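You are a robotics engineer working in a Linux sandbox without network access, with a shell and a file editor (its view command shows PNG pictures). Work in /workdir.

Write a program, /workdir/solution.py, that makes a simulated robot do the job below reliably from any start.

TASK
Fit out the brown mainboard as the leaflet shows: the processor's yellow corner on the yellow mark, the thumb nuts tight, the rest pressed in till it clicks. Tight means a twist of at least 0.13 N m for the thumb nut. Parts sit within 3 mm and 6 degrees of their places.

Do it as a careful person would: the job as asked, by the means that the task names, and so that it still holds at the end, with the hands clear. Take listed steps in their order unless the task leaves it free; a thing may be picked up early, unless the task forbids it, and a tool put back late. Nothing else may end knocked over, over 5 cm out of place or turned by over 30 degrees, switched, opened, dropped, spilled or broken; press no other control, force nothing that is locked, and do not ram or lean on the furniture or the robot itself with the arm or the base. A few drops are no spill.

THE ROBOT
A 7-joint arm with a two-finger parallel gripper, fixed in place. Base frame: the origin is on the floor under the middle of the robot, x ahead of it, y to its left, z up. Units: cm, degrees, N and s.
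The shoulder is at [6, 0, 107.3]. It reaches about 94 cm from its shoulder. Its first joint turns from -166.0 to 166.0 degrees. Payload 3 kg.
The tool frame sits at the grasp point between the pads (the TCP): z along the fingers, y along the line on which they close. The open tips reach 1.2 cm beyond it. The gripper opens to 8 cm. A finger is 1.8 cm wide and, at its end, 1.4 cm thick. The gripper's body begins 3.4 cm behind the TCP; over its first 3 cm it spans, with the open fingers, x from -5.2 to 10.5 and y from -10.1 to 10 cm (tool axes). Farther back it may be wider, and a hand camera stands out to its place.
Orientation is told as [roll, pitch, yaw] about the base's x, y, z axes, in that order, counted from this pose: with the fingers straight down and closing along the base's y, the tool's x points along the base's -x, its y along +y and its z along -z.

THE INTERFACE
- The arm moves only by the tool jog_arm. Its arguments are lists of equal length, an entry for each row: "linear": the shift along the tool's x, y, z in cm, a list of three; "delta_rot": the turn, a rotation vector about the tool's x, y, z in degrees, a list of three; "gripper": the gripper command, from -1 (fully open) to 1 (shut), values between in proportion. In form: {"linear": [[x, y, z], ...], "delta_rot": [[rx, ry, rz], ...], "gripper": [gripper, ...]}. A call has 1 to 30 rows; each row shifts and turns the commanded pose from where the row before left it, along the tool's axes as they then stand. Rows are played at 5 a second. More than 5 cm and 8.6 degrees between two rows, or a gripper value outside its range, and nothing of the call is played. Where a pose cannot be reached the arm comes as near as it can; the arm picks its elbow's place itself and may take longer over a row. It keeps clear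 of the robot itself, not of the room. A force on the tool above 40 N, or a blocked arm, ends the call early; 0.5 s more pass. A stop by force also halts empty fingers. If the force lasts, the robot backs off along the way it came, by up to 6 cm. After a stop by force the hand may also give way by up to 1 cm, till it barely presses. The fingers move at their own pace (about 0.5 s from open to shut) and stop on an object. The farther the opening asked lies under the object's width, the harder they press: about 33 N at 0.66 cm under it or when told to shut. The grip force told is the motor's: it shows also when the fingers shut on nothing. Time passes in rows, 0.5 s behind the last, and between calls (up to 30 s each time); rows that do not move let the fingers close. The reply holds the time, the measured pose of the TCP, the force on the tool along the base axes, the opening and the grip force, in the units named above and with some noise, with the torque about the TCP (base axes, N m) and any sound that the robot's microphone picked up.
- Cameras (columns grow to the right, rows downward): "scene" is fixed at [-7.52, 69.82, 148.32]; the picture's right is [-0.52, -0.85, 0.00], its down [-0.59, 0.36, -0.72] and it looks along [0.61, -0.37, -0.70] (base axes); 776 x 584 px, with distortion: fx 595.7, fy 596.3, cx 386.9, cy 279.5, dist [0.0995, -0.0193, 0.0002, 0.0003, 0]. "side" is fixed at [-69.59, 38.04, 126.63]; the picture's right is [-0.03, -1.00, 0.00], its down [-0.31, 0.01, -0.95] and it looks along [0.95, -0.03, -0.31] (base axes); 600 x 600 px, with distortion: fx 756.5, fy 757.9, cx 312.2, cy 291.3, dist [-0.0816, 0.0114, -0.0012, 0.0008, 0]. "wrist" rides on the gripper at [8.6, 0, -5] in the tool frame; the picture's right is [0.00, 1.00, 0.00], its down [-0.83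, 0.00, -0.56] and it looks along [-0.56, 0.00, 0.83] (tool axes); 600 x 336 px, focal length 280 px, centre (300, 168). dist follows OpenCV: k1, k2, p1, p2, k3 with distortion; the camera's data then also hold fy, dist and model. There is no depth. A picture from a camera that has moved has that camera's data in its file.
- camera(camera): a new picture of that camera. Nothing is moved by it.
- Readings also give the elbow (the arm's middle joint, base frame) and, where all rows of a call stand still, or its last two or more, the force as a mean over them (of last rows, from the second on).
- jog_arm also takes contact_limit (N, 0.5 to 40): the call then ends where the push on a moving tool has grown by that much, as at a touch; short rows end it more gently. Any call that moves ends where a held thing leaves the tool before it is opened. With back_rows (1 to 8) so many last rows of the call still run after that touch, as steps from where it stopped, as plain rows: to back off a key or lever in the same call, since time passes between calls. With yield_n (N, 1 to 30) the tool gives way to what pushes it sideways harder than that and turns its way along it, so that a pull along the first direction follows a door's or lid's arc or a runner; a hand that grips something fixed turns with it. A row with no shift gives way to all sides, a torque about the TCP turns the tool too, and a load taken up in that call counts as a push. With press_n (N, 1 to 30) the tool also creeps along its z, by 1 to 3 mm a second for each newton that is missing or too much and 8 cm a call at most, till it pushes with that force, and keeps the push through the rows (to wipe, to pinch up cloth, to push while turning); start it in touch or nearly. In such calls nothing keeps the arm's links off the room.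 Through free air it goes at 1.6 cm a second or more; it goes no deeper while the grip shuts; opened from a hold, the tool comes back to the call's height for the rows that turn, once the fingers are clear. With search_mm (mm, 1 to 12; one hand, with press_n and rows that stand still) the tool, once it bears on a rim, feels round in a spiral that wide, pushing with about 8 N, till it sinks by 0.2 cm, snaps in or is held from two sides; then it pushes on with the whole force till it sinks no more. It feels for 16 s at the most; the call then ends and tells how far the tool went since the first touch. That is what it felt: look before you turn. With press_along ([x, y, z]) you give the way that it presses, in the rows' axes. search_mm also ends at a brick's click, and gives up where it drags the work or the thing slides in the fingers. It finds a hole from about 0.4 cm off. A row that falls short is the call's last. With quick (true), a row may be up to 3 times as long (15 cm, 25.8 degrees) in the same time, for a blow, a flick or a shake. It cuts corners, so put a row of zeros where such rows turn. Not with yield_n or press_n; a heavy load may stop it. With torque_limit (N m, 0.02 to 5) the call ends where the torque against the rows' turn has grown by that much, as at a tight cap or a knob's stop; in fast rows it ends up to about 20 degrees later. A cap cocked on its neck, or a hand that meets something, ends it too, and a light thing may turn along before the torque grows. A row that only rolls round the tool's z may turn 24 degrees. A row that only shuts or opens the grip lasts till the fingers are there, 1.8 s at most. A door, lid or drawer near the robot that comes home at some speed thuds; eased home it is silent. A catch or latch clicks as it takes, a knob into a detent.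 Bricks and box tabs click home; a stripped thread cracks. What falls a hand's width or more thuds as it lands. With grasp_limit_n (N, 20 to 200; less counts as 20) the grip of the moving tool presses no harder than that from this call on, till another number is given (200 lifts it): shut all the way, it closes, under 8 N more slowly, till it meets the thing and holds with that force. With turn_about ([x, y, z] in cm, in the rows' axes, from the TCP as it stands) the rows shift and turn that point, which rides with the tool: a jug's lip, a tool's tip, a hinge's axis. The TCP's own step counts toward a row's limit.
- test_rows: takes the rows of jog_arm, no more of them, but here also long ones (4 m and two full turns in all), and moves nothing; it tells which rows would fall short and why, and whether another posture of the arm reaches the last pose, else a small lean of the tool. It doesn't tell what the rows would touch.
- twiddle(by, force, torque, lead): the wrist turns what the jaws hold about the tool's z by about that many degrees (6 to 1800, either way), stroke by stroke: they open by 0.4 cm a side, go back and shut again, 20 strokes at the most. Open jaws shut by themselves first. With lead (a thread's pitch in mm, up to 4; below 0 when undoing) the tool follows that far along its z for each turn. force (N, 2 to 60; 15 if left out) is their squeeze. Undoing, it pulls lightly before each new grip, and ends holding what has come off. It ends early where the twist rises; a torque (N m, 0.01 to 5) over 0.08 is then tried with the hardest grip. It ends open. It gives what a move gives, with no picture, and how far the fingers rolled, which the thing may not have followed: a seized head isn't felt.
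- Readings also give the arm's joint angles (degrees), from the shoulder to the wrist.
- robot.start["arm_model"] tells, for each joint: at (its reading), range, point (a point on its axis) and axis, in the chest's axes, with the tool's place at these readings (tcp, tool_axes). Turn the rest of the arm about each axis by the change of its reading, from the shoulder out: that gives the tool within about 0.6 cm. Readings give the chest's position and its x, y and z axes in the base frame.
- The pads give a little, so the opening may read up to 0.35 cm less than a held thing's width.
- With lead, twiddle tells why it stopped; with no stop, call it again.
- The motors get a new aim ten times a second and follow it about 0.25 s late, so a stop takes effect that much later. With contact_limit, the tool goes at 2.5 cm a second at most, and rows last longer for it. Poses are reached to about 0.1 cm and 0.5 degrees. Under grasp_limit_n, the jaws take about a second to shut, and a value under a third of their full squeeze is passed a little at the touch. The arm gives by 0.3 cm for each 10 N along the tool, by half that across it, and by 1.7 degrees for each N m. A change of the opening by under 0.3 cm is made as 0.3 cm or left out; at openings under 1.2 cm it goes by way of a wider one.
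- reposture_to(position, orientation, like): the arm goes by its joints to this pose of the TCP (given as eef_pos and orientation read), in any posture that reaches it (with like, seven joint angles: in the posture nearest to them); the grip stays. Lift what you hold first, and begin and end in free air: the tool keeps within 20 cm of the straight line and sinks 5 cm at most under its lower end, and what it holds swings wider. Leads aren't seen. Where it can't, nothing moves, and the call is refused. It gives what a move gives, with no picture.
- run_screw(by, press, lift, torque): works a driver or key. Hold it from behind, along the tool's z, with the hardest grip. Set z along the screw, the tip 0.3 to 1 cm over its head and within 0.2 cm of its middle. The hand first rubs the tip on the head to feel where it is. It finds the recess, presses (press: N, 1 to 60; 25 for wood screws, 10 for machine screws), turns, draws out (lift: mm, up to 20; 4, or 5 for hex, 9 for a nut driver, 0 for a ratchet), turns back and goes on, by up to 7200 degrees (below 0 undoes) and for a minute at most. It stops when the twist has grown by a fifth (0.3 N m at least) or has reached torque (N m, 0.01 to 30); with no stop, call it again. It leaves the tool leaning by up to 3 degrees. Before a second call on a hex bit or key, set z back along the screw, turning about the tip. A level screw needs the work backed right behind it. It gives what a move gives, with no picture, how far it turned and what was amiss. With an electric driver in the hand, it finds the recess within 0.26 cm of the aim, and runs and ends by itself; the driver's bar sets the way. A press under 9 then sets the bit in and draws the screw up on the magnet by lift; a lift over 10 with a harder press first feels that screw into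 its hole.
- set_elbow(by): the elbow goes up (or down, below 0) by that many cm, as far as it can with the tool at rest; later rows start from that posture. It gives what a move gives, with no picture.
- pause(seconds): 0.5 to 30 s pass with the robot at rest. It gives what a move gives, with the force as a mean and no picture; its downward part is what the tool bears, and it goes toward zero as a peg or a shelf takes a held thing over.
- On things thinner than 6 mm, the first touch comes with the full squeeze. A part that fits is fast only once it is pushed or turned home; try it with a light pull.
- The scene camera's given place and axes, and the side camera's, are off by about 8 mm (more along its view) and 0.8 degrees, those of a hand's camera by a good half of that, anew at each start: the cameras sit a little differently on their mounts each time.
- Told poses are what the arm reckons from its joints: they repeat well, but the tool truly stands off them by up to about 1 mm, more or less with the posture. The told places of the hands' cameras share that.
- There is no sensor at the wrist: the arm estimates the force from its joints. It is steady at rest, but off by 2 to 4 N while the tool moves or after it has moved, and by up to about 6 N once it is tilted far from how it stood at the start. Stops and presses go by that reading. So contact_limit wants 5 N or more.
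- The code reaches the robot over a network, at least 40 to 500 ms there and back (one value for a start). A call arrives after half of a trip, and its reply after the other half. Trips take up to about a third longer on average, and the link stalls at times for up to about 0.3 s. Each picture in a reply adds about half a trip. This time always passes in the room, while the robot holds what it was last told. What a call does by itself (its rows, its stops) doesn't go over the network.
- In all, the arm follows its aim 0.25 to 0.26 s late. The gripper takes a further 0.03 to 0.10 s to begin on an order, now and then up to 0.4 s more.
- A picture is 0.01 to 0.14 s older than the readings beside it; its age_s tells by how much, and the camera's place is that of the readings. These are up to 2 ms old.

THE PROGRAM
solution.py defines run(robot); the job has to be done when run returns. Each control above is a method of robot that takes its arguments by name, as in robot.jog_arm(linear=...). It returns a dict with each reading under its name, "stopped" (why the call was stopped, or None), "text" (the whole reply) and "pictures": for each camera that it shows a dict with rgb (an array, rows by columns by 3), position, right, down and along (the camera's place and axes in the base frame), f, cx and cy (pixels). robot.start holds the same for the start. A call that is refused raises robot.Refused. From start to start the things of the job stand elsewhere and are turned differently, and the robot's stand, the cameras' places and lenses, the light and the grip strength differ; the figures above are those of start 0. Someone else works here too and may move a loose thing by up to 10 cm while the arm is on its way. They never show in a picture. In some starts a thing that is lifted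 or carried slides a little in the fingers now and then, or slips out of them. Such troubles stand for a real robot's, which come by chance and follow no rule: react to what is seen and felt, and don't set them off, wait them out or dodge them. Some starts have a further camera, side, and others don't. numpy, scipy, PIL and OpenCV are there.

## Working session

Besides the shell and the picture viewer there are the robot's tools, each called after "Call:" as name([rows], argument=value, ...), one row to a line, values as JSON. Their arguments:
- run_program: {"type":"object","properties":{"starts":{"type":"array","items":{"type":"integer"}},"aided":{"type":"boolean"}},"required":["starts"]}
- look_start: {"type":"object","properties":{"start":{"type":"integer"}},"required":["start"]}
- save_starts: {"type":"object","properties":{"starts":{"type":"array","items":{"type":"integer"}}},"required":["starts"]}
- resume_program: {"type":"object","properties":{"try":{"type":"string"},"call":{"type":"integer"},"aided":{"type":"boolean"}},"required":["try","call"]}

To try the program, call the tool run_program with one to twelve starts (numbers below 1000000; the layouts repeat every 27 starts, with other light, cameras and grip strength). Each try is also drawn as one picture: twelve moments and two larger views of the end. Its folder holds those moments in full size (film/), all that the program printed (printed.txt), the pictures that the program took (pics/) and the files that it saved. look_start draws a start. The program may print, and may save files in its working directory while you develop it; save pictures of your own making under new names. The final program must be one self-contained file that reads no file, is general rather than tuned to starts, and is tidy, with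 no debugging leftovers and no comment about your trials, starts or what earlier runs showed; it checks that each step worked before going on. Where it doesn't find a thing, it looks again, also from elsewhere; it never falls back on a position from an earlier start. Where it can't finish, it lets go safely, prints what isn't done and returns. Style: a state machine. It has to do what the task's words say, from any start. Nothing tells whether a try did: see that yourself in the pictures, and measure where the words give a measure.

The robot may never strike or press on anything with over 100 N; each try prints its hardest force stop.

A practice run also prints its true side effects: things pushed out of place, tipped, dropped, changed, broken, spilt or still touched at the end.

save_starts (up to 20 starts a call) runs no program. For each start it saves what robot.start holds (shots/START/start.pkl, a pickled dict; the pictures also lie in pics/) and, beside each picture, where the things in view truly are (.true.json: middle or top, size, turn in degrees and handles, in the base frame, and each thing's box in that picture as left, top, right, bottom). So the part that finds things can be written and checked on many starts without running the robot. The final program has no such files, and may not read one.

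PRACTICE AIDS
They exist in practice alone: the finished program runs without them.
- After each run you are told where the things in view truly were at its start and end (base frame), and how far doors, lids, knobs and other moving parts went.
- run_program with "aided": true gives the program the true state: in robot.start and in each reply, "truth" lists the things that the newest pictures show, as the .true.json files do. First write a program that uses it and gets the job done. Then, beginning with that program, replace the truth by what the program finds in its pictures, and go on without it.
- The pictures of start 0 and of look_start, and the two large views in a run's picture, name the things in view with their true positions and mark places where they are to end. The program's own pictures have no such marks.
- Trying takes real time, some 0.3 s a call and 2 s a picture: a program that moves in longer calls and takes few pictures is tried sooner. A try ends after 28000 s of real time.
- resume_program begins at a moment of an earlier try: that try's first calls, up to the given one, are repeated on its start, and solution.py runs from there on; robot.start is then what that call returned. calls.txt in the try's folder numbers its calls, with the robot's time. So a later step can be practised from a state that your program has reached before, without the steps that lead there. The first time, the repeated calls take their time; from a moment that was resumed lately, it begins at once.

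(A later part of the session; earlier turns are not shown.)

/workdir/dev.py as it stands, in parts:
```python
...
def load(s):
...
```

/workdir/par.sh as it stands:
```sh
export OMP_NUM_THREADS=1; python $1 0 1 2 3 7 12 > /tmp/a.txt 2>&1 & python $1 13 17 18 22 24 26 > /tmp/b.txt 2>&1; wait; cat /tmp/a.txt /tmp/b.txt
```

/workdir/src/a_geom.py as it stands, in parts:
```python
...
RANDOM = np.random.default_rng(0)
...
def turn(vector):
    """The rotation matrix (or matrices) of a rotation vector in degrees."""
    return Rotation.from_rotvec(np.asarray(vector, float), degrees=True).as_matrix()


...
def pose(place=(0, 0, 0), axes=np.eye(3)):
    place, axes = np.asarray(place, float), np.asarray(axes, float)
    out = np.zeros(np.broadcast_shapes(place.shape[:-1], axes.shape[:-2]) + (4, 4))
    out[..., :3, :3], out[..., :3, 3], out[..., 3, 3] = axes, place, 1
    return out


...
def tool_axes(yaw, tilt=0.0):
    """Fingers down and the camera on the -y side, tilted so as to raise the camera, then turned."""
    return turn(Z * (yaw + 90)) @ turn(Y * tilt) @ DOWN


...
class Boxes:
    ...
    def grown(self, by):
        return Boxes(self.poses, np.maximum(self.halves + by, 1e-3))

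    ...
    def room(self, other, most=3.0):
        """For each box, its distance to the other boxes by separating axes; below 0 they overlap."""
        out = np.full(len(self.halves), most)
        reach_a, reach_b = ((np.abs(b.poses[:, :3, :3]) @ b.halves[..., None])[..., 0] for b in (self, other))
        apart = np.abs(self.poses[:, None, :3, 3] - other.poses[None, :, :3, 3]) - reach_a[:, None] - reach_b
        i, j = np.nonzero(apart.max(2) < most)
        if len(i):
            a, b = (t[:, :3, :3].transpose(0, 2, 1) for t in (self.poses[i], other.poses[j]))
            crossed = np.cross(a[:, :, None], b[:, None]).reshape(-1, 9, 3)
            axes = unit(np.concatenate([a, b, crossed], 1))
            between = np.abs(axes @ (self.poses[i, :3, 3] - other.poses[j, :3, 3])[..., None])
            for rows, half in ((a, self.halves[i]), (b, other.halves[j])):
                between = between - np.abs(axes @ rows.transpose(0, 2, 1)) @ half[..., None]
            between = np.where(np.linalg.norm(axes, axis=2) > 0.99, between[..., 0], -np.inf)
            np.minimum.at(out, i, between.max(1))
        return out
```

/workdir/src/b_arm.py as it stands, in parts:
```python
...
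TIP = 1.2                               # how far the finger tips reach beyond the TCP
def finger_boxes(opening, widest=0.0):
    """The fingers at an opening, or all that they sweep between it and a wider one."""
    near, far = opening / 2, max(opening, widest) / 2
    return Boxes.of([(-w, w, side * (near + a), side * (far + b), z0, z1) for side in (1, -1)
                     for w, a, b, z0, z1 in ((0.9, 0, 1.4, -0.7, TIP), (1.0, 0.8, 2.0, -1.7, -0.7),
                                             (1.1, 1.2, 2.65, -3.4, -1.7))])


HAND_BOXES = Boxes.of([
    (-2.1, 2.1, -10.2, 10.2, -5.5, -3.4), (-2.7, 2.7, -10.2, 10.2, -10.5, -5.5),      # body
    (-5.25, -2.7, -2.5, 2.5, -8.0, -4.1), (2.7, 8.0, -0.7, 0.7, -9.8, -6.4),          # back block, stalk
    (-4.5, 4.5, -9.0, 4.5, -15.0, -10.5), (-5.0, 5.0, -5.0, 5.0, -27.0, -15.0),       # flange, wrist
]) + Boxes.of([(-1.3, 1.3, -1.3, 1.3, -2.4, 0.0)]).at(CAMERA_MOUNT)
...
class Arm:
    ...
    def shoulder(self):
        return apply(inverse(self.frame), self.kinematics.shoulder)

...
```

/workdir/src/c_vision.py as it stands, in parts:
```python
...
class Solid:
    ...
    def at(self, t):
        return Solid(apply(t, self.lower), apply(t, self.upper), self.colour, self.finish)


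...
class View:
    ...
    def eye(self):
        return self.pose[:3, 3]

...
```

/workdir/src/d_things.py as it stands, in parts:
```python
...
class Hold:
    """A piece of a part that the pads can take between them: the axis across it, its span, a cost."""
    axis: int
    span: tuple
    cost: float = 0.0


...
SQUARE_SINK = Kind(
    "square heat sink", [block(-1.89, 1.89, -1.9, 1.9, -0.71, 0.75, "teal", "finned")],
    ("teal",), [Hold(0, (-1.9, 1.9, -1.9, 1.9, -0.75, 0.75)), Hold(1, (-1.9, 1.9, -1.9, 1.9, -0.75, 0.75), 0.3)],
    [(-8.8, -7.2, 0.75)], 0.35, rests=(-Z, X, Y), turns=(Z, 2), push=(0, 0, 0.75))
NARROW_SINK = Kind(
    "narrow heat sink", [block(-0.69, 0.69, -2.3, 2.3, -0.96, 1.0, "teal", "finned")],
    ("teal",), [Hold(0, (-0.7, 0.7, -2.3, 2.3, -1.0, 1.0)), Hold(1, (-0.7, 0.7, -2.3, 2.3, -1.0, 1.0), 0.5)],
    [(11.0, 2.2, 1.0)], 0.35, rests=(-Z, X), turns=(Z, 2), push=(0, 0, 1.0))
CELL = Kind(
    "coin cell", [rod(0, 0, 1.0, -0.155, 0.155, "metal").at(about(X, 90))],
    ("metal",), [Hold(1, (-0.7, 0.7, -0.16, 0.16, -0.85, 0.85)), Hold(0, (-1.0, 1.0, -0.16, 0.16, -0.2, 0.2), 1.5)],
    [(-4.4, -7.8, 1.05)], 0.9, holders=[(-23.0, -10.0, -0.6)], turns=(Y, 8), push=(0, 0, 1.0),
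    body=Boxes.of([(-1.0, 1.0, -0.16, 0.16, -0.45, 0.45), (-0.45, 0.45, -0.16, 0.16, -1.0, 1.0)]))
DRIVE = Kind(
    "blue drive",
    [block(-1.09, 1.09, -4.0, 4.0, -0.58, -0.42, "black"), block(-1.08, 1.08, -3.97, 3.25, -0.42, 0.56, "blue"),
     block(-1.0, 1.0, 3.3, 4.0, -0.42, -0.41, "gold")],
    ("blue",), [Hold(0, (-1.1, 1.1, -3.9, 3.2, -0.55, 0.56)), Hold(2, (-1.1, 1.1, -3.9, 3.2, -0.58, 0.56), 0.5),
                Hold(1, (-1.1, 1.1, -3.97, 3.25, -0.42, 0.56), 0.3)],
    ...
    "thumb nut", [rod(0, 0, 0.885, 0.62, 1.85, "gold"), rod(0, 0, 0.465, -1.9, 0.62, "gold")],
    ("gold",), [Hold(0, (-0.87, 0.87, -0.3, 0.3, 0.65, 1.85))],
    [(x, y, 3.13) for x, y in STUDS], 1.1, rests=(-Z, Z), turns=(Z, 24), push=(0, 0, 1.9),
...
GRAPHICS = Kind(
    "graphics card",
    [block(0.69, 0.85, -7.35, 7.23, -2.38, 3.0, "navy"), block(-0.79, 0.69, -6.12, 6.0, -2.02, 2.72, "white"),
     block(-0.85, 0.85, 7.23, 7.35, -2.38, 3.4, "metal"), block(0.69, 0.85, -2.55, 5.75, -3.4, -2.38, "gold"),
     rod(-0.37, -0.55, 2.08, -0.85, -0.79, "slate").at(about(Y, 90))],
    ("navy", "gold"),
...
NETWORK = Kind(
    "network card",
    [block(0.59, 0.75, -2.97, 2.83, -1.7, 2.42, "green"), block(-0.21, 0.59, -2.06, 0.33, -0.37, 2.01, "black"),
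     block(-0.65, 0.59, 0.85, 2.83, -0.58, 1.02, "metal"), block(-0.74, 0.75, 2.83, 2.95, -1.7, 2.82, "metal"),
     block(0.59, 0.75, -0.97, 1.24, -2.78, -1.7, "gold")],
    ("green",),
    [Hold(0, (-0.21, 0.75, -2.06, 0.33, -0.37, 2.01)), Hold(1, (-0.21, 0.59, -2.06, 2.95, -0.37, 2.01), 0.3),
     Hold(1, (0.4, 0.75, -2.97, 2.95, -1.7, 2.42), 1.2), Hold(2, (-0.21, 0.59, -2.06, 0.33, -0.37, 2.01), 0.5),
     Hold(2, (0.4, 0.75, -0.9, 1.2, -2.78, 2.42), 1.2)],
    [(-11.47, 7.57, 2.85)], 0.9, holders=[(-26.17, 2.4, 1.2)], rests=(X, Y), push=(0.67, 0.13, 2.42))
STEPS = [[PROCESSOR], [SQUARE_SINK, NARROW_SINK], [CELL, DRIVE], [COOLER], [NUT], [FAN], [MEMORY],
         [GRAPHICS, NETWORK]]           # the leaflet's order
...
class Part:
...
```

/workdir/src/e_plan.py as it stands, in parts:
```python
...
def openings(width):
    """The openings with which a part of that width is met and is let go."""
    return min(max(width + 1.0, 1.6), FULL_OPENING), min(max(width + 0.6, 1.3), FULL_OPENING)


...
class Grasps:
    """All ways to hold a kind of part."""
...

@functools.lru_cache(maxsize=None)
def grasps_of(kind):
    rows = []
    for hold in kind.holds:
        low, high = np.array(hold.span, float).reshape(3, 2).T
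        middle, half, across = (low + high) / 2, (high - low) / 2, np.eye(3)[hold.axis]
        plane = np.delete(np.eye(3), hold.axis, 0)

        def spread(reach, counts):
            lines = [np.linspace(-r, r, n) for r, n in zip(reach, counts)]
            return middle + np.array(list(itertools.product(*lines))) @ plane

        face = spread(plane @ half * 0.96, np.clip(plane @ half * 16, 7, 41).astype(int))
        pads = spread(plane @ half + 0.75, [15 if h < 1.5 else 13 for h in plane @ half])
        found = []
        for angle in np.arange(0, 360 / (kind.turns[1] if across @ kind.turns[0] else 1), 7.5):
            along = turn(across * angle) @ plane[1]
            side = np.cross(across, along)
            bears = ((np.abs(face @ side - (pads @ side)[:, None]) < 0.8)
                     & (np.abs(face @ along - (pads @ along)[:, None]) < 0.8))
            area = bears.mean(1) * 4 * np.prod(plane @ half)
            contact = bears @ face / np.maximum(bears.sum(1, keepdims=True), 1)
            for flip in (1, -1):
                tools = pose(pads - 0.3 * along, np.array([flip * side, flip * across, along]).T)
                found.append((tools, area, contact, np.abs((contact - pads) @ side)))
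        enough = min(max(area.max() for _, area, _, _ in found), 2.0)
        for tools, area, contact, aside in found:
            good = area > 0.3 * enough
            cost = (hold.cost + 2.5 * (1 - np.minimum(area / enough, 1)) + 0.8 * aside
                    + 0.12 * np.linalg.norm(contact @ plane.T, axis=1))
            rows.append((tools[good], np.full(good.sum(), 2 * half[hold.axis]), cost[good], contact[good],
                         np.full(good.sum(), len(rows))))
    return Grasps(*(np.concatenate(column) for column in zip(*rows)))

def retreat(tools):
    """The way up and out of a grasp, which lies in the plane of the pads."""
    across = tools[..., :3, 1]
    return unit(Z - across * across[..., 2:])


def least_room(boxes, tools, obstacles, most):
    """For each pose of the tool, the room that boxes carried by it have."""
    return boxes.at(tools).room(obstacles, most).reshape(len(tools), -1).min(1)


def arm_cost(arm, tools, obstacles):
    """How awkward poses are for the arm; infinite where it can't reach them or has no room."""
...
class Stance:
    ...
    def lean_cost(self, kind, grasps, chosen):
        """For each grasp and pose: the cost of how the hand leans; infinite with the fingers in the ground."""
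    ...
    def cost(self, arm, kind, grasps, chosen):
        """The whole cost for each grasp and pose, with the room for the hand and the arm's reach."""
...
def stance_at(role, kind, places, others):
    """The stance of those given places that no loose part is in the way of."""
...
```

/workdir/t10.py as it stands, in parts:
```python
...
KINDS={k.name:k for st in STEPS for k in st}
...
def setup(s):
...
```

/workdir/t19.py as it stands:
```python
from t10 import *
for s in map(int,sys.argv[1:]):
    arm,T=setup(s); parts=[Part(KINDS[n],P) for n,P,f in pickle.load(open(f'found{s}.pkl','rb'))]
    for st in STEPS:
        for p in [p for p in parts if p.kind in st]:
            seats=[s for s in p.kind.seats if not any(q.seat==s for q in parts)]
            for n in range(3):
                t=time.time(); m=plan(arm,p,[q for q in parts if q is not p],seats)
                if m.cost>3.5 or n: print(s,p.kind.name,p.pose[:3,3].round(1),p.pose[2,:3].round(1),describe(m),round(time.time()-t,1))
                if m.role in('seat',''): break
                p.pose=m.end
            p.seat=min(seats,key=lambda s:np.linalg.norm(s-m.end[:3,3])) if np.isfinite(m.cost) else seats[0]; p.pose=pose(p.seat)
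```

View /workdir/start0/pics/000_scene.png

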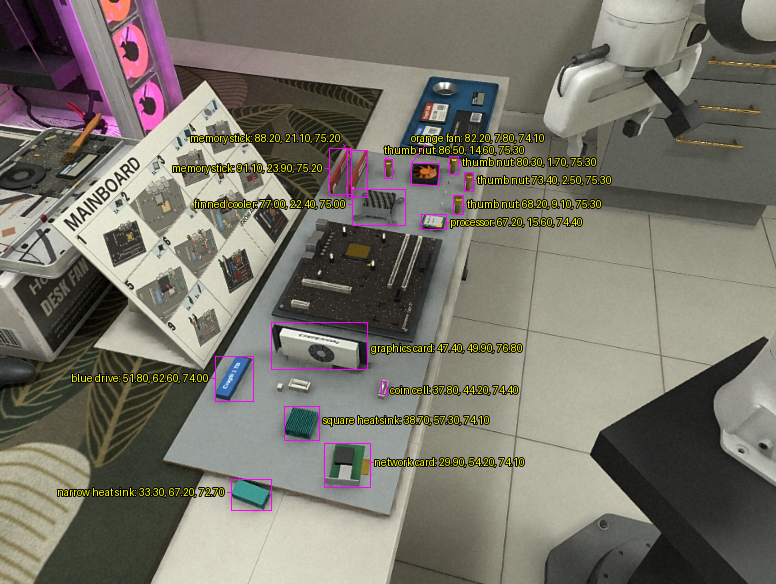

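```bash
cd /workdir; cat t15.py t13.py t17.py; cat > t20.py <<'EOF'
from t10 import *
for s in [0,1,2,3,7,12,13,17,18,22,24,26]:
    arm,T=setup(s); print(s,'shoulder',arm.shoulder.round(0))
    for n,P,f in pickle.load(open(f'found{s}.pkl','rb')):
        k=KINDS[n]
        if k in (NETWORK,GRAPHICS,NARROW_SINK,SQUARE_SINK,DRIVE) or not f: print('   ',n,P[:3,3].round(1),'up',P[2,:3].round(2),'y->',P[:3,1].round(2),f)
EOF
OMP_NUM_THREADS=1 python t20.py
```

```text
from t13 import *
ORDER=[FAN,MEMORY,DRIVE,COOLER,SQUARE_SINK,NARROW_SINK,GRAPHICS,NETWORK,PROCESSOR,NUT,CELL]
def check(kind,S,T):
    c=[(np.linalg.norm(P[:3,3]-S.pose[:3,3]),i) for i,(n,P,t) in enumerate(T) if n==kind.name]
    if not c: return 'no truth',True
    d,i=min(c); P,t=T[i][1:]; tilt=angle_between(S.pose[:3,2],Z); tt=t.get('tilt',0)
    a=gap(kind.nearest(S.pose,P),P)[1] if tt<3 and kind is not NUT else abs(tilt-tt)
    return f"d {d:.2f} ang {a:.0f} tilt {tilt:.0f}/{tt}", d>.35 or a>7
if __name__=='__main__':
  for s in map(int,sys.argv[1:]):
    V,T=scene2(s); V=[v for v in V if v.tag in 'LR']; known=[]; t0=time.time(); lines=[]
    for kind in ORDER:
        for _ in kind.seats:
            t=time.time(); hints=[Sighting(pose(h),True) for h in kind.holders if all(gap(pose(h),p.pose)[0]>1 for p in known)]
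            S=Search(kind,V,known).best(hints); txt,bad=check(kind,S,T)
            if bad or not S.sure or os.environ.get('ALL'): print(s,f"{kind.name:17} sup {S.support:.2f} col {S.colour:.2f} m {S.merit:.2f}",S.pose[:3,3].round(1),'flat' if S.flat else 'free',txt,f"{time.time()-t:.1f}s",'BAD' if bad else '','' if S.sure else 'UNSURE')
            if S.sure: known.append(Part(kind,S.pose))
    print(s,'took',round(time.time()-t0))
from t10 import *
from collections import defaultdict
def scene2(s):
    D=load(s); fr,m,g=pickle.load(open('frames.pkl','rb'))[s]; g=white_balance(mkviews(D,fr,m)[:5]); V=mkviews(D,fr,m,g)
    return V,[(t['name'],inverse(fr)@pose(t['centre'],turn(Z*t['yaw'])),t) for t in D['truth']]
if __name__=='__main__':
  C=defaultdict(list)
  for s in STARTS[1:]:
    V,T=scene2(s)
    for name,P,t in T:
        if t.get('tilt',0)>3 or name not in KINDS: continue
        k=KINDS[name]; others=Boxes.of([])
        for n2,P2,t2 in T:
            if t2 is not t and n2 in KINDS: others=others+(KINDS[n2].body.at(P2) if t2.get('tilt',0)<4 else Boxes(pose(P2[:3,3])[None],np.array([t2['size']])*0+KINDS[n2].radius*.7))
        for v in best_views(V,P[:3,3],3):
            c=v.project(apply(P,k.shape.corners)); lo,hi=c.min(0),c.max(0)
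            px=np.random.rand(500,2)*(hi-lo)+lo; px=px[v.inside(px)]
            eye=apply(inverse(P),v.eye); F=[]
            for d in((0,0),(2,0),(-2,0),(0,2),(0,-2)):
                dep,f=k.shape.cast(eye,v.rays(px+d)@P[:3,:3]); F.append(np.where(np.isfinite(dep),f,-1))
            F=np.array(F); col=np.where(F>=0,k.shape.colours[F],-1)
            ok=(col==col[0]).all(0)&(F[0]>=0)&~np.isfinite((others+HOLDERS+v.fingers).cast(v.eye,v.rays(px)))
            rgb=v.sample(px[None])[0]
            for a,b,f in zip(col[0][ok],rgb[ok],F[0][ok]): C[name,NAMES[a],'top' if k.shape.normals[f][2]>.7 else 'side'].append(b)
  for key in sorted(C):
    c=np.array(C[key]); l,h=shade(c)
    if len(c)<40: continue
    print(f'{key[0][:14]:14} {key[1]:6} {key[2]:4} {len(c):5}',np.median(c,0).round(),'L',(np.exp(np.percentile(l,[3,20,50,80,97]))-8).round(),'hue',np.median(h,0).round(2),'|h|',np.percentile(np.linalg.norm(h,axis=1),[10,50,90]).round(2))
from t15 import *
ims=[];L=[]
for a in sys.argv[1:]:
    s,name=a.split(':'); s=int(s); kind=globals()[name]
    V,T=scene2(s); V=[v for v in V if v.tag in 'LR']
    se=Search(kind,V,[]); P,t=[(P,t) for n,P,t in T if n==kind.name][0]
    F=[se.judge(p,f) for f in(True,False) for p in se.candidates(f)]; F.sort(key=lambda S:-S.merit)
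    if t.get('tilt',0)<10: F=[se.judge(P,t.get('tilt',0)<3)]+F
    print(a,P[:3,3],t.get('tilt'))
    for S in F[:5]: print('   ',S.flat,S.pose[:3,3].round(1),S.pose[2,:3].round(1),f"sup {S.support:.2f} col {S.colour:.2f} m {S.merit:.2f} fins {se.fin_score(S.pose) if kind.shape.finned.any() else 0:.2f}",se.rating(S.pose[None],600),se.colour_score(S.pose[None],600)[1])
    for S in F[:2]:
        for v in sorted(V[:3] if S.pose[0,3]<0 else V[3:],key=lambda v:np.linalg.norm(v.project(S.pose[:3,3])-[300,150]))[:2]: ims.append(overlay(kind.shape,S.pose,v,size=380)); L.append(a)
mont(ims,4,'view/m.jpg',1,L)
0 shoulder [-14. -64.  32.]
    blue drive [-26.2  12.9  -1. ] up [-0.  0.  1.] y-> [ 1.   -0.01  0.  ] True
    square heat sink [-31.6  -0.1  -0.9] up [-0. -0.  1.] y-> [ 1.    0.01 -0.  ] True
    narrow heat sink [-42.5   3.   -2.3] up [-1.  0.  0.] y-> [0.12 0.99 0.  ] True
    graphics card [-20.3   0.8   1.8] up [0.01 0.   1.  ] y-> [-0.  1.  0.] True
    network card [-35.7  -8.5  -0.8] up [-1.  0. -0.] y-> [-0.99 -0.15  0.  ] True
1 shoulder [-14. -59.  32.]
    blue drive [-39.7  -7.9  -1. ] up [-0.  0.  1.] y-> [1.   0.09 0.  ] True
    square heat sink [-39.3  -3.   -0.9] up [-0. -0.  1.] y-> [ 0.97  0.23 -0.  ] True
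    narrow heat sink [-24.5  10.3  -0.6] up [0. 0. 1.] y-> [-0.58  0.81  0.  ] True
    graphics card [-20.4   8.3   0.1] up [ 0.95 -0.05  0.3 ] y-> [ 0.2   0.98 -0.05] False
    network card [-36.2  11.2  -0.8] up [-1.  0.  0.] y-> [-0.88 -0.47  0.  ] True
2 shoulder [ -4. -54.  32.]
    blue drive [-32.6  12.7  -1. ] up [0. 0. 1.] y-> [-0.81  0.59  0.  ] True
    square heat sink [-39.8  -3.3  -0.9] up [-0. -0.  1.] y-> [ 0.83  0.56 -0.  ] True
    narrow heat sink [-43.    3.5  -2.3] up [ 1. -0.  0.] y-> [-0.36 -0.93 -0.  ] True
    graphics card [-20.3   0.9   1.8] up [0.01 0.   1.  ] y-> [0. 1. 0.] True
    network card [-25.4  -4.8  -0.8] up [-1.  0. -0.] y-> [ 1.   -0.06  0.  ] True
3 shoulder [  1. -59.  32.]
    blue drive [-38.6 -11.6  -1.1] up [-0.  0.  1.] y-> [-1.    0.05  0.  ] True
    square heat sink [-32.4   2.9  -1. ] up [-0.  0.  1.] y-> [-0.94  0.35  0.  ] True
    narrow heat sink [-29.   -6.5  -0.7] up [-0.01  0.    1.  ] y-> [-0.3  -0.96  0.  ] True
    graphics card [-20.3   0.9   1.8] up [ 0.01 -0.    1.  ] y-> [-0.  1. -0.] True
    network card [-28.   11.2  -0.9] up [-1.  0. -0.] y-> [-0.23 -0.97  0.  ] True
7 shoulder [ -9. -64.  32.]
    blue drive [-39.3   4.5  -1. ] up [-0. -0.  1.] y-> [ 0.06 -1.   -0.  ] True
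    square heat sink [-39.9  -4.   -0.9] up [0. 0. 1.] y-> [-0.08  1.    0.  ] True
    narrow heat sink [-38.7  12.7  -0.7] up [-0. -0.  1.] y-> [ 0.99  0.16 -0.  ] True
    graphics card [-21.6   5.2   0.3] up [ 0.97 -0.1  -0.21] y-> [-0.41  0.91 -0.1 ] False
    network card [-39.   -9.9  -0.8] up [-1.  0.  0.] y-> [ 0.99 -0.17  0.  ] True
12 shoulder [-14. -54.  32.]
    blue drive [-37.3   7.3  -1. ] up [0. 0. 1.] y-> [ 0.95 -0.31  0.  ] True
    square heat sink [-37.2  -4.2  -1. ] up [ 0. -0.  1.] y-> [ 0.99 -0.11 -0.  ] True
    narrow heat sink [-29.1 -14.4  -0.6] up [-0.  0.  1.] y-> [-0.12  0.99  0.  ] True
    graphics card [-21.5   6.8   0.4] up [ 0.99 -0.02 -0.11] y-> [-0.14  0.99 -0.02] False
    network card [-25.7  13.3  -0.8] up [-1.  0.  0.] y-> [-0.79 -0.61  0.  ] True
13 shoulder [  1. -64.  32.]
    blue drive [-29.1 -12.8  -1. ] up [-0.  0.  1.] y-> [0.58 0.82 0.  ] True
    square heat sink [-28.1  -4.   -1. ] up [-0. -0.  1.] y-> [-1.    0.07 -0.  ] True
    narrow heat sink [-34.1  -3.3  -0.7] up [-0.01  0.    1.  ] y-> [0.89 0.45 0.  ] True
    graphics card [-20.3   0.9   1.8] up [0.01 0.   1.  ] y-> [-0.  1.  0.] True
    network card [-26.8   4.9  -0.3] up [ 0.96 -0.02  0.27] y-> [-0.49 -0.87 -0.02] False
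17 shoulder [-19. -54.  32.]
    blue drive [-35.    9.2  -1. ] up [ 0. -0.  1.] y-> [ 0.48  0.87 -0.  ] True
    square heat sink [-38.8   0.   -0.9] up [-0. -0.  1.] y-> [ 0.82  0.57 -0.  ] True
    narrow heat sink [-42.3  11.5  -2.2] up [-1.  0. -0.] y-> [-0.03  1.    0.  ] True
    graphics card [-21.5   2.4   1.9] up [ 0.11 -0.03  0.99] y-> [-0.54 -0.84 -0.03] False
    network card [-38.4  -7.8  -0.8] up [-1.  0.  0.] y-> [ 0.18 -0.98  0.  ] True
18 shoulder [-19. -59.  32.]
    blue drive [-34.5  -9.3  -1. ] up [-0.  0.  1.] y-> [-1.   -0.02  0.  ] True
    square heat sink [-27.5  -4.2  -0.9] up [-0.  0.  1.] y-> [ 0.09 -1.    0.  ] True
    narrow heat sink [-27.4 -14.7  -0.7] up [0. 0. 1.] y-> [0.96 0.27 0.  ] True
    graphics card [-20.3   0.8   1.8] up [0.01 0.   1.  ] y-> [-0.  1.  0.] True
    network card [-30.9   6.4  -0.9] up [-1.  0. -0.] y-> [ 0.67 -0.75  0.  ] True
    thumb nut [42.8 -2.6 -1.5] up [-0.09  0.78  0.62] y-> [-0.62  0.1   0.78] False
22 shoulder [-14. -54.  32.]
    blue drive [-35.1  13.3  -1. ] up [-0.  0.  1.] y-> [ 0.9  -0.44  0.  ] True
    square heat sink [-35.1   6.   -1. ] up [ 0. -0.  1.] y-> [-0.98 -0.2  -0.  ] True
    narrow heat sink [-42.2   9.   -2. ] up [0. 0. 1.] y-> [0.13 0.99 0.  ] True
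    graphics card [-20.4  -8.2   0.2] up [0.89 0.02 0.46] y-> [0.14 0.99 0.02] False
    network card [-36.7  -3.4  -0.9] up [-1.  0. -0.] y-> [0.6 0.8 0. ] True
24 shoulder [ -9. -64.  32.]
    blue drive [-41.6  -3.9  -1.2] up [-0.34 -0.23  0.91] y-> [-0.5  -0.84 -0.23] False
    square heat sink [-30.7 -11.4  -1. ] up [-0.  0.  1.] y-> [-0.84 -0.55  0.  ] True
    narrow heat sink [-38.1  11.2  -0.6] up [-0.  0.  1.] y-> [-0.26  0.96  0.  ] True
    graphics card [-21.4  -8.6   0.6] up [0.83 0.06 0.55] y-> [0.05 1.   0.06] False
    network card [-30.4   7.7  -1.1] up [0.99 0.1  0.01] y-> [0.88 0.46 0.1 ] False
26 shoulder [ -4. -59.  32.]
    blue drive [-34.5  11.9  -1. ] up [0. 0. 1.] y-> [-0.96  0.29  0.  ] True
    square heat sink [-36.9  -9.7  -0.9] up [0. 0. 1.] y-> [-0.23  0.97  0.  ] True
    narrow heat sink [-25.    8.1  -0.7] up [-0.01  0.    1.  ] y-> [ 0.88 -0.48  0.  ] True
    graphics card [-19.9  -6.6  -0.7] up [-1.  0.  0.] y-> [ 0.65 -0.76  0.  ] True
    network card [-39.   -0.6  -0.8] up [-1.  0.  0.] y-> [-0.8  0.6  0. ] True
```

```bash
cd /workdir; cat > t21.py <<'EOF'
from t10 import *
# why does a part have no plan?
def state(s,upto):
    arm,T=setup(s); parts=[Part(KINDS[n],P) for n,P,f in pickle.load(open(f'found{s}.pkl','rb'))]
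    for st in STEPS:
        for kind in st:
            if kind is upto: return arm,parts
            for p,seat in zip([p for p in parts if p.kind is kind],kind.seats): p.seat=seat; p.pose=pose(seat)
if __name__=='__main__':
  for a in sys.argv[1:]:
    s,name=a.split(':'); kind=globals()[name]; arm,parts=state(int(s),kind)
    for p in [p for p in parts if p.kind is kind]:
        others=[q for q in parts if q is not p]; g=grasps_of(kind)
        st=stance_at('start',kind,[p.pose],others); go=stance_at('seat',kind,[pose(x) for x in kind.seats],others)
        print(a,p.pose[:3,3],len(st.poses),len(go.poses),len(g.costs))
        ev=np.arange(len(g.costs)); l1=st.lean_cost(kind,g,ev).min(1,initial=np.inf); l2=go.lean_cost(kind,g,ev).min(1,initial=np.inf)
        ch=ev[np.isfinite(l1+l2)]; print(' lean ok',np.isfinite(l1).sum(),np.isfinite(l2).sum(),len(ch))
        if len(ch)>3000: ch=np.sort(RANDOM.choice(ch,3000,replace=False))
        if not len(ch): continue
        clear=np.array([least_room(finger_boxes(g.widths[i]+.1,openings(g.widths[i])[0])+HAND_BOXES.grown(.25),g.tools[i][None],kind.body,.1)[0]>.01 for i in ch]); ch=ch[clear]; print(' self clear',len(ch))
        if not len(ch): continue
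        c1=np.concatenate([st.cost(arm,kind,g,c).min(1) for c in np.array_split(ch,len(ch)//100+1)]); c2=np.concatenate([go.cost(arm,kind,g,c).min(1) for c in np.array_split(ch,len(ch)//100+1)])
        print(' start ok',np.isfinite(c1).sum(),'seat ok',np.isfinite(c2).sum(),'both',np.isfinite(c1+c2).sum(),(c1+c2+g.costs[ch]).min())
EOF
OMP_NUM_THREADS=1 python t21.py 0:CELL 2:CELL 13:CELL 17:CELL 3:CELL 0:NETWORK 3:NETWORK 0:MEMORY 18:NUT
```

```text
0:CELL [-22.905 -10.061  -0.607] 8 8 17052
 lean ok 4384 4968 4384
 self clear 3000
 start ok 0 seat ok 73 both 0 inf
2:CELL [-22.92   -9.928  -0.6  ] 8 8 17052
 lean ok 4384 4968 4384
 self clear 3000
 start ok 0 seat ok 80 both 0 inf
13:CELL [-22.977  -9.928  -0.601] 8 8 17052
 lean ok 4384 4968 4384
 self clear 3000
 start ok 0 seat ok 75 both 0 inf
17:CELL [-22.849 -10.142  -0.595] 8 8 17052
 lean ok 4614 4968 4614
 self clear 3000
 start ok 0 seat ok 77 both 0 inf
3:CELL [-22.909  -9.947  -0.607] 8 8 17052
 lean ok 4384 4968 4384
 self clear 3000
 start ok 1 seat ok 73 both 1 3.4540740480684606
0:NETWORK [-35.725  -8.537  -0.82 ] 1 1 52768
 lean ok 844 11154 66
 self clear 0
3:NETWORK [-28.03   11.227  -0.853] 1 1 52768
 lean ok 700 11154 66
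 self clear 0
0:MEMORY [29.004 13.336  0.176] 1 2 11824
 lean ok 3458 3502 3458
 self clear 1940
 start ok 0 seat ok 1201 both 0 inf
0:MEMORY [29.006  9.34   0.186] 1 2 11824
 lean ok 3458 3502 3458
 self clear 1936
 start ok 78 seat ok 1194 both 55 4.257671738839821
18:NUT [17.951 10.191  0.291] 24 96 11648
 lean ok 4138 4138 4138
 self clear 3000
 start ok 2164 seat ok 2816 both 2164 0.194019384054764
18:NUT [ 33.015 -12.365   0.298] 24 96 11648
 lean ok 4138 4138 4138
 self clear 3000
 start ok 3000 seat ok 2836 both 2836 0.1503489169133487
18:NUT [33.631 -7.166  0.286] 24 96 11648
 lean ok 4138 4138 4138
 self clear 3000
 start ok 2534 seat ok 2813 both 2534 0.1501366356753274
18:NUT [42.763 -2.599 -1.457] 24 96 11648
 lean ok 7286 4138 4082
 self clear 3000
 start ok 0 seat ok 2817 both 0 inf
```

```bash
cd /workdir; cat > t22.py <<'EOF'
from t21 import *
arm,parts=state(0,CELL); p=[p for p in parts if p.kind is CELL][0]; others=[q for q in parts if q is not p]; g=grasps_of(CELL)
st=stance_at('start',CELL,[p.pose],others); print(p.pose)
for lean in (0,7.5,15,22.5,30):
  for h in (1.25,1.45,1.65):
    for yaw in (90,-90):
      t=pose(p.pose[:3,3],turn(Y*-lean)@tool_axes(yaw)); t=t@pose(-Z*h)
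      print(lean,h,yaw,t[:3,3].round(2),least_room(finger_boxes(.32,1.6),t[None],st.obstacles,1),HAND_BOXES.at(t).room(st.obstacles,2).round(1),arm_cost(arm,t[None],st.obstacles))
EOF
OMP_NUM_THREADS=1 python t22.py; grep -n "move" runs/009_start5/log.txt
```

```text
[[  1.      0.01   -0.    -22.905]
 [ -0.01    1.      0.    -10.061]
 [  0.     -0.      1.     -0.607]
 [  0.      0.      0.      1.   ]]
0 1.25 90 [-22.9  -10.06   0.64] [0] [0 1 2 2 2 2 2] [0.027]
0 1.25 -90 [-22.9  -10.06   0.64] [0] [0 1 1 2 2 2 2] [0.5]
0 1.45 90 [-22.9  -10.06   0.84] [0] [0 1 2 2 2 2 2] [0.027]
0 1.45 -90 [-22.9  -10.06   0.84] [0] [0 1 1 2 2 2 2] [0.5]
0 1.65 90 [-22.9  -10.06   1.04] [0] [0 1 2 2 2 2 2] [0.027]
0 1.65 -90 [-22.9  -10.06   1.04] [0] [0 1 1 2 2 2 2] [0.5]
7.5 1.25 90 [-23.07 -10.06   0.63] [0] [0 1 2 2 2 2 2] [0.01]
7.5 1.25 -90 [-23.07 -10.06   0.63] [0] [0 1 1 2 2 2 2] [1.403]
7.5 1.45 90 [-23.09 -10.06   0.83] [0] [0 2 2 2 2 2 2] [0.01]
7.5 1.45 -90 [-23.09 -10.06   0.83] [0] [0 2 1 2 2 2 2] [1.402]
7.5 1.65 90 [-23.12 -10.06   1.03] [0] [0 2 2 2 2 2 2] [0.01]
7.5 1.65 -90 [-23.12 -10.06   1.03] [0] [0 2 1 2 2 2 2] [1.4]
15 1.25 90 [-23.23 -10.06   0.6 ] [0] [0 2 2 2 2 2 2] [0.003]
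15 1.25 -90 [-23.23 -10.06   0.6 ] [0] [0 2 1 2 2 2 2] [inf]
15 1.45 90 [-23.28 -10.06   0.79] [0] [0 2 2 2 2 2 2] [0.003]
15 1.45 -90 [-23.28 -10.06   0.79] [0] [0 2 1 2 2 2 2] [inf]
15 1.65 90 [-23.33 -10.06   0.99] [0] [1 2 2 2 2 2 2] [0.003]
15 1.65 -90 [-23.33 -10.06   0.99] [0] [1 2 1 2 2 2 2] [inf]
22.5 1.25 90 [-23.38 -10.06   0.55] [0] [1 2 2 2 2 2 2] [0.]
22.5 1.25 -90 [-23.38 -10.06   0.55] [0] [1 2 1 2 2 2 1] [inf]
22.5 1.45 90 [-23.46 -10.06   0.73] [0] [1 2 2 2 2 2 2] [0.]
22.5 1.45 -90 [-23.46 -10.06   0.73] [0] [1 2 1 2 2 2 1] [inf]
22.5 1.65 90 [-23.54 -10.06   0.92] [0] [1 2 2 2 2 2 2] [0.]
22.5 1.65 -90 [-23.54 -10.06   0.92] [0] [1 2 2 2 2 2 1] [inf]
30 1.25 90 [-23.53 -10.06   0.48] [0] [2 2 2 2 2 2 2] [0.]
30 1.25 -90 [-23.53 -10.06   0.48] [0] [2 2 2 2 2 2 0] [inf]
30 1.45 90 [-23.63 -10.06   0.65] [0] [2 2 2 2 2 2 2] [0.]
30 1.45 -90 [-23.63 -10.06   0.65] [0] [2 2 2 2 2 2 0] [inf]
30 1.65 90 [-23.73 -10.06   0.82] [0] [2 2 2 2 2 2 2] [0.]
30 1.65 -90 [-23.73 -10.06   0.82] [0] [2 2 2 2 2 2 0] [inf]
18:15 t30  move processor cost 1.3 w 3.8 at [0.   0.   0.97] lean 0 yaw 0 -> seat [5.  2.2 0.5] lean 0 yaw 0
29:31 t55  move narrow heat sink cost 0.2 w 1.4 at [0.   0.   0.55] lean 0 yaw 144 -> seat [11.   2.2  1. ] lean 0 yaw 0
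45:52 t91  move square heat sink cost 1.2 w 3.8 at [-0.    0.    0.73] lean 0 yaw 5 -> seat [-8.8 -7.2  0.8] lean 0 yaw 90
61:73 t122  move blue drive cost 2.5 w 7.2 at [-0.04 -0.36  1.25] lean 7 yaw 82 -> seat [-2.4  3.   0.6] lean 8 yaw 90
77:94 t152  move coin cell cost 4.0 w 0.3 at [ 0.62  0.   -1.21] lean 0 yaw 90 -> seat [-4.4 -7.8  1. ] lean 0 yaw 90
93:115 t179  move finned cooler cost 0.0 w 5.6 at [0.   0.   0.35] lean 0 yaw 0 -> seat [5.  2.2 2.3] lean 0 yaw 0
109:136 t209  move thumb nut cost 0.2 w 1.7 at [0.   0.   1.74] lean 0 yaw 31 -> seat [ 8.9 -1.7  3.1] lean 0 yaw 30
165:155 t422  move thumb nut cost 0.2 w 1.7 at [0.   0.   1.36] lean 0 yaw 11 -> seat [1.1 6.1 3.1] lean 0 yaw 45
```

```bash
cd /workdir; sed -i 's/out = np.full(len(self.halves), most)/out = np.full(len(self.halves), float(most))/' src/a_geom.py; OMP_NUM_THREADS=1 python t22.py | head -14
```

```text
[[  1.      0.01   -0.    -22.905]
 [ -0.01    1.      0.    -10.061]
 [  0.     -0.      1.     -0.607]
 [  0.      0.      0.      1.   ]]
0 1.25 90 [-22.9  -10.06   0.64] [0.093] [-0.3  1.4  2.   2.   2.   2.   2. ] [0.027]
0 1.25 -90 [-22.9  -10.06   0.64] [0.093] [-0.3  1.4  1.   2.   2.   2.   2. ] [0.5]
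0 1.45 90 [-22.9  -10.06   0.84] [0.293] [-0.2  1.6  2.   2.   2.   2.   2. ] [0.027]
0 1.45 -90 [-22.9  -10.06   0.84] [0.293] [-0.2  1.6  1.1  2.   2.   2.   2. ] [0.5]
0 1.65 90 [-22.9  -10.06   1.04] [0.493] [-0.   1.8  2.   2.   2.   2.   2. ] [0.027]
0 1.65 -90 [-22.9  -10.06   1.04] [0.493] [-0.   1.8  1.1  2.   2.   2.   2. ] [0.5]
7.5 1.25 90 [-23.07 -10.06   0.63] [-0.025] [0.3 1.8 2.  2.  2.  2.  2. ] [0.01]
7.5 1.25 -90 [-23.07 -10.06   0.63] [-0.025] [0.3 1.8 1.  2.  2.  2.  2. ] [1.403]
7.5 1.45 90 [-23.09 -10.06   0.83] [0.173] [0.3 2.  2.  2.  2.  2.  2. ] [0.01]
7.5 1.45 -90 [-23.09 -10.06   0.83] [0.173] [0.3 2.  1.  2.  2.  2.  2. ] [1.402]
```

```bash
cd /workdir; python - <<'EOF'
import re
s=open('src/e_plan.py').read()
a=s.index('@functools.lru_cache(maxsize=None)\ndef grasps_of'); b=s.index('def retreat')
s=s[:a]+'''@functools.lru_cache(maxsize=None)
def grasps_of(kind):
    rows = []
    depths = np.r_[0.3:2.0:0.12, 2.1:4.3:0.3]
    for hold in kind.holds:
        low, high = np.array(hold.span, float).reshape(3, 2).T
        middle, across, plane = (low + high) / 2, np.eye(3)[hold.axis], np.delete(np.eye(3), hold.axis, 0)
        half = plane @ (high - low) / 2
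        lines = [(np.arange(n) + 0.5) / n * 2 * h - h for h, n in zip(half, np.clip(half * 24, 9, 60).astype(int))]
        face = np.array(list(itertools.product(*lines))) @ plane
        enough = np.prod(np.minimum(2 * half, 1.4))
        for angle in np.arange(0, 360 / (kind.turns[1] if across @ kind.turns[0] else 1), 7.5):
            along = turn(across * angle) @ plane[1]
            side = np.cross(across, along)
            offsets = np.linspace(-1, 1, 13) * (np.abs(face @ side).max() + 0.5)
            beside = np.abs(face @ side - offsets[:, None]) < 0.8
            tips = np.where(beside, face @ along, np.inf).min(1)[:, None] + depths
            bears = (beside[:, None] & (np.abs(face @ along - tips[..., None] + 0.9) < 0.8)).reshape(-1, len(face))
            places = (offsets[:, None, None] * side + (tips[..., None] - TIP) * along).reshape(-1, 3)
            share = np.minimum(bears.mean(1) * 4 * np.prod(half) / enough, 1)
            good = share > hold.share
            contacts = bears[good] @ face / bears[good].sum(1, keepdims=True)
            costs = (hold.cost + 2.5 * (1 - share[good]) + 0.8 * np.abs((contacts - places[good]) @ side)
                     + 0.12 * np.linalg.norm((middle + contacts) @ plane.T, axis=1))
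            for flip in (1, -1):
                rows.append((pose(middle + places[good], np.array([flip * side, flip * across, along]).T),
                             np.full(good.sum(), (high - low) @ across), costs, middle + contacts,
                             np.full(good.sum(), len(rows))))
    return Grasps(*(np.concatenate(column) for column in zip(*rows)))


'''+s[b:]
open('src/e_plan.py','w').write(s)
s=open('src/d_things.py').read()
s=s.replace('''    """A piece of a part that the pads can take between them: the axis across it, its span, a cost."""
    axis: int
    span: tuple
    cost: float = 0.0
''','''    """A piece of a part that the pads can take between them."""
    axis: int                           # the one across it
    span: tuple
    cost: float = 0.0
    share: float = 0.17                 # of a full bearing, the least that the pads must have
''')
s=s.replace("[Hold(0, (-0.87, 0.87, -0.3, 0.3, 0.65, 1.85))]","[Hold(0, (-0.87, 0.87, -0.3, 0.3, 0.65, 1.85), 0, 0.6), Hold(0, (-0.46, 0.46, -0.3, 0.3, -1.9, 0.5), 2, 0.7)]")
s=s.replace("Hold(0, (-1.0, 1.0, -0.16, 0.16, -0.2, 0.2), 1.5)]","Hold(0, (-1.0, 1.0, -0.16, 0.16, -0.15, 0.15), 1.5, 0.3)]")
s=s.replace("""     Hold(1, (0.4, 0.75, -2.97, 2.95, -1.7, 2.42), 1.2), Hold(2, (-0.21, 0.59, -2.06, 0.33, -0.37, 2.01), 0.5),
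     Hold(2, (0.4, 0.75, -0.9, 1.2, -2.78, 2.42), 1.2)],""","""     Hold(1, (-0.74, 0.59, 2.83, 2.95, 1.1, 2.82), 1.5), Hold(1, (0.4, 0.75, -2.97, 2.95, -1.7, 2.42), 1.2),
     Hold(2, (-0.21, 0.59, -2.06, 0.33, -0.37, 2.01), 0.5), Hold(2, (-0.65, 0.59, 0.85, 2.83, -0.58, 1.02), 0.5),
     Hold(2, (0.4, 0.75, -0.9, 1.2, -2.78, 2.42), 1.2)],""")
open('src/d_things.py','w').write(s)
EOF
time sh par.sh t19.py
```

```text
0 narrow heat sink [-42.5   3.   -2.3] [-1.  0.  0.] 16.3 w 4.6 at [-0.72  0.   -0.24] lean 0 camz 0.0 yaw 83 -> spot [-37.    9.   -0.9] lean 0 camz 0.0 yaw -60 2.0
0 narrow heat sink [-37.    9.   -0.9] [-1.  0.  0.] 9.1 w 4.6 at [-0.85  0.    1.47] lean 60 camz 0.9 yaw 120 -> seat [11.   2.2  1. ] lean 30 camz -0.5 yaw 90 5.3
0 coin cell [-22.9 -10.1  -0.6] [ 0. -0.  1.] NONE 0.2
0 memory stick [29.  13.3  0.2] [ 0. -0.  1.] NONE 1.5
0 memory stick [29.   9.3  0.2] [ 0. -0.  1.] 5.2 w 0.6 at [-3.38  0.    1.91] lean 30 camz 0.5 yaw 90 -> seat [ 4.2 -8.3  1.8] lean 30 camz 0.5 yaw 90 1.1
0 network card [-35.7  -8.5  -0.8] [-1.  0. -0.] 7.8 w 5.0 at [-0.91  0.45  0.49] lean 30 camz -0.5 yaw -172 -> seat [-11.5   7.6   2.8] lean 60 camz 0.9 yaw 90 0.3
1 narrow heat sink [-24.5  10.3  -0.6] [0. 0. 1.] NONE 0.0
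1 graphics card [-20.4   8.3   0.1] [ 1.  -0.1  0.3] 19.8 w 6.4 at [ 1.44 -1.97 -0.2 ] lean 32 camz -0.4 yaw -17 -> spot [-31.   -7.    5.8] lean 60 camz 0.9 yaw 60 2.8
1 graphics card [-31.   -7.    5.8] [ 0. -1.  0.] 6.2 w 1.6 at [0.02 2.28 2.98] lean 60 camz 0.9 yaw 150 -> seat [-6.3  3.2  3.4] lean 30 camz -0.5 yaw 0 0.0
1 network card [-36.2  11.2  -0.8] [-1.  0.  0.] 13.8 w 2.4 at [-0.71 -0.59  0.82] lean 0 camz -0.0 yaw 118 -> spot [-37.   11.   -0.8] lean 0 camz 0.0 yaw 0 3.9
1 network card [-37.   11.   -0.8] [-1.  0.  0.] 7.6 w 5.0 at [-1.02  0.45  0.55] lean 30 camz -0.5 yaw 90 -> seat [-11.5   7.6   2.8] lean 60 camz 0.9 yaw 90 0.1
2 narrow heat sink [-43.    3.5  -2.3] [ 1. -0.  0.] 17.1 w 4.6 at [-0.84  0.   -0.49] lean 0 camz 0.0 yaw 69 -> spot [-37.  -13.   -0.9] lean 0 camz 0.0 yaw 0 2.0
2 narrow heat sink [-37.  -13.   -0.9] [-1.  0.  0.] 8.7 w 4.6 at [0.85 0.   1.47] lean 60 camz 0.9 yaw 180 -> seat [11.   2.2  1. ] lean 30 camz -0.5 yaw 90 5.3
2 coin cell [-22.9  -9.9  -0.6] [ 0. -0.  1.] NONE 0.2
2 network card [-25.4  -4.8  -0.8] [-1.  0. -0.] 7.8 w 5.0 at [-1.    0.45  1.18] lean 30 camz -0.5 yaw -3 -> seat [-11.5   7.6   2.8] lean 60 camz 0.9 yaw 90 0.1
3 coin cell [-22.9  -9.9  -0.6] [ 0. -0.  1.] 3.7 w 0.3 at [-0.82  0.   -1.06] lean 8 camz 0.1 yaw 90 -> seat [-4.4 -7.8  1. ] lean 7 camz 0.1 yaw 90 0.2
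3 network card [-28.   11.2  -0.9] [-1.  0. -0.] 14.2 w 1.6 at [-0.79  1.84  0.22] lean 0 camz 0.0 yaw -13 -> spot [-35.    5.   -0.8] lean 0 camz -0.0 yaw 120 3.5
3 network card [-35.    5.   -0.8] [-1.  0.  0.] 7.5 w 5.0 at [-1.02  0.45  0.55] lean 30 camz -0.5 yaw 30 -> seat [-11.5   7.6   2.8] lean 60 camz 0.9 yaw 90 0.1
7 memory stick [29.  13.3  0.2] [0. 0. 1.] NONE 3.3
7 graphics card [-21.6   5.2   0.3] [ 1.  -0.1 -0.2] 18.5 w 5.4 at [ 0.86 -4.07  0.31] lean 34 camz -0.5 yaw 29 -> spot [-31.   11.    5.8] lean 53 camz 0.8 yaw 150 4.1
7 graphics card [-31.   11.    5.8] [ 0. -1.  0.] 6.3 w 1.6 at [0.02 2.28 2.98] lean 60 camz 0.9 yaw -120 -> seat [-6.3  3.2  3.4] lean 30 camz -0.5 yaw 0 0.0
7 network card [-39.   -9.9  -0.8] [-1.  0.  0.] 7.3 w 5.0 at [-0.91  0.45  0.49] lean 30 camz -0.5 yaw -10 -> seat [-11.5   7.6   2.8] lean 60 camz 0.9 yaw 90 0.1
12 graphics card [-21.5   6.8   0.4] [ 1.  -0.  -0.1] 18.0 w 6.4 at [ 1.14  0.55 -0.2 ] lean 29 camz -0.5 yaw 10 -> spot [-33.   -1.    5.8] lean 60 camz 0.9 yaw 60 3.7
12 graphics card [-33.   -1.    5.8] [ 0. -1.  0.] 6.2 w 1.6 at [0.02 2.28 2.98] lean 60 camz 0.9 yaw 150 -> seat [-6.3  3.2  3.4] lean 30 camz -0.5 yaw 0 0.0
12 network card [-25.7  13.3  -0.8] [-1.  0.  0.] 14.3 w 1.6 at [-0.79  1.84  0.22] lean 0 camz -0.0 yaw 127 -> spot [-33.   11.   -0.8] lean 0 camz 0.0 yaw 90 3.5
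12 network card [-33.   11.   -0.8] [-1.  0.  0.] 7.6 w 5.0 at [-1.01  0.45  0.23] lean 30 camz -0.5 yaw -180 -> seat [-11.5   7.6   2.8] lean 60 camz 0.9 yaw 90 0.1
13 coin cell [-23.   -9.9  -0.6] [ 0. -0.  1.] NONE 0.2
13 network card [-26.8   4.9  -0.3] [ 1.  -0.   0.3] 7.6 w 5.9 at [ 0.96 -0.01  2.89] lean 37 camz -0.6 yaw 61 -> seat [-11.5   7.6   2.8] lean 38 camz 0.6 yaw -90 1.1
17 narrow heat sink [-42.3  11.5  -2.2] [-1.  0. -0.] 16.8 w 4.6 at [-0.84  0.   -0.  ] lean 0 camz -0.0 yaw 92 -> spot [-31.  -13.   -0.9] lean 0 camz 0.0 yaw -30 1.9
17 narrow heat sink [-31.  -13.   -0.9] [-1.  0.  0.] 8.6 w 4.6 at [-0.85  0.    1.47] lean 60 camz 0.9 yaw 150 -> seat [11.   2.2  1. ] lean 30 camz -0.5 yaw 90 4.6
17 coin cell [-22.8 -10.1  -0.6] [0. 0. 1.] NONE 0.2
17 network card [-38.4  -7.8  -0.8] [-1.  0.  0.] 13.5 w 5.0 at [-0.71  0.45  0.55] lean 0 camz -0.0 yaw 100 -> spot [-37.   -7.   -0.8] lean 0 camz -0.0 yaw 30 4.3
17 network card [-37.   -7.   -0.8] [-1.  0.  0.] 7.5 w 5.0 at [-0.92  0.45  0.82] lean 30 camz -0.5 yaw -150 -> seat [-11.5   7.6   2.8] lean 60 camz 0.9 yaw 90 0.1
18 thumb nut [42.8 -2.6 -1.5] [-0.1  0.8  0.6] NONE 2.2
18 memory stick [29.  13.4  0.2] [ 0. -0.  1.] 7.2 w 0.6 at [-6.08  0.    2.15] lean 30 camz 0.5 yaw 90 -> seat [ 4.2 -8.3  1.8] lean 30 camz 0.5 yaw 90 1.4
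18 network card [-30.9   6.4  -0.9] [-1.  0. -0.] 8.5 w 5.0 at [-1.02  0.45  0.55] lean 30 camz -0.5 yaw -48 -> seat [-11.5   7.6   2.8] lean 60 camz 0.9 yaw 90 4.6
22 coin cell [-23.2 -10.   -0.6] [-0. -0.  1.] NONE 0.0
22 graphics card [-20.4  -8.2   0.2] [0.9 0.  0.5] NONE 1.0
22 network card [-36.7  -3.4  -0.9] [-1.  0. -0.] 7.8 w 5.0 at [-1.02  0.45  0.55] lean 30 camz -0.5 yaw 53 -> seat [-11.5   7.6   2.8] lean 60 camz 0.9 yaw 90 0.1
24 coin cell [-23.2  -9.9  -0.6] [-0. -0.  1.] NONE 0.0
24 memory stick [29.  13.2  0.2] [0. 0. 1.] NONE 3.8
24 graphics card [-21.4  -8.6   0.6] [0.8 0.1 0.6] NONE 1.7
24 network card [-30.4   7.7  -1.1] [1.  0.1 0. ] 20.9 w 5.2 at [ 1.4  -0.36 -0.18] lean 51 camz 0.8 yaw 117 -> spot [-37.   -5.    1.4] lean 45 camz -0.7 yaw 0 5.8
24 network card [-37.   -5.    1.4] [ 0. -1.  0.] 6.3 w 1.0 at [ 0.27 -0.8   2.08] lean 60 camz 0.9 yaw -90 -> seat [-11.5   7.6   2.8] lean 30 camz -0.5 yaw 0 0.4
26 coin cell [-22.9 -10.   -0.6] [ 0. -0.  1.] NONE 0.2
26 graphics card [-19.9  -6.6  -0.7] [-1.  0.  0.] 18.4 w 4.7 at [-0.92 -1.86  0.35] lean 38 camz 0.6 yaw 41 -> spot [-31.   -3.    5.8] lean 53 camz -0.8 yaw 60 1.4
26 graphics card [-31.   -3.    5.8] [ 0. -1.  0.] 6.2 w 1.6 at [0.02 2.28 2.98] lean 60 camz 0.9 yaw 150 -> seat [-6.3  3.2  3.4] lean 30 camz -0.5 yaw 0 0.0
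26 network card [-39.   -0.6  -0.8] [-1.  0.  0.] 7.6 w 5.0 at [-1.02  0.45  0.55] lean 30 camz -0.5 yaw 143 -> seat [-11.5   7.6   2.8] lean 60 camz 0.9 yaw 90 0.1
real	1m17.593s
user	2m22.930s
sys	0m4.602s
```

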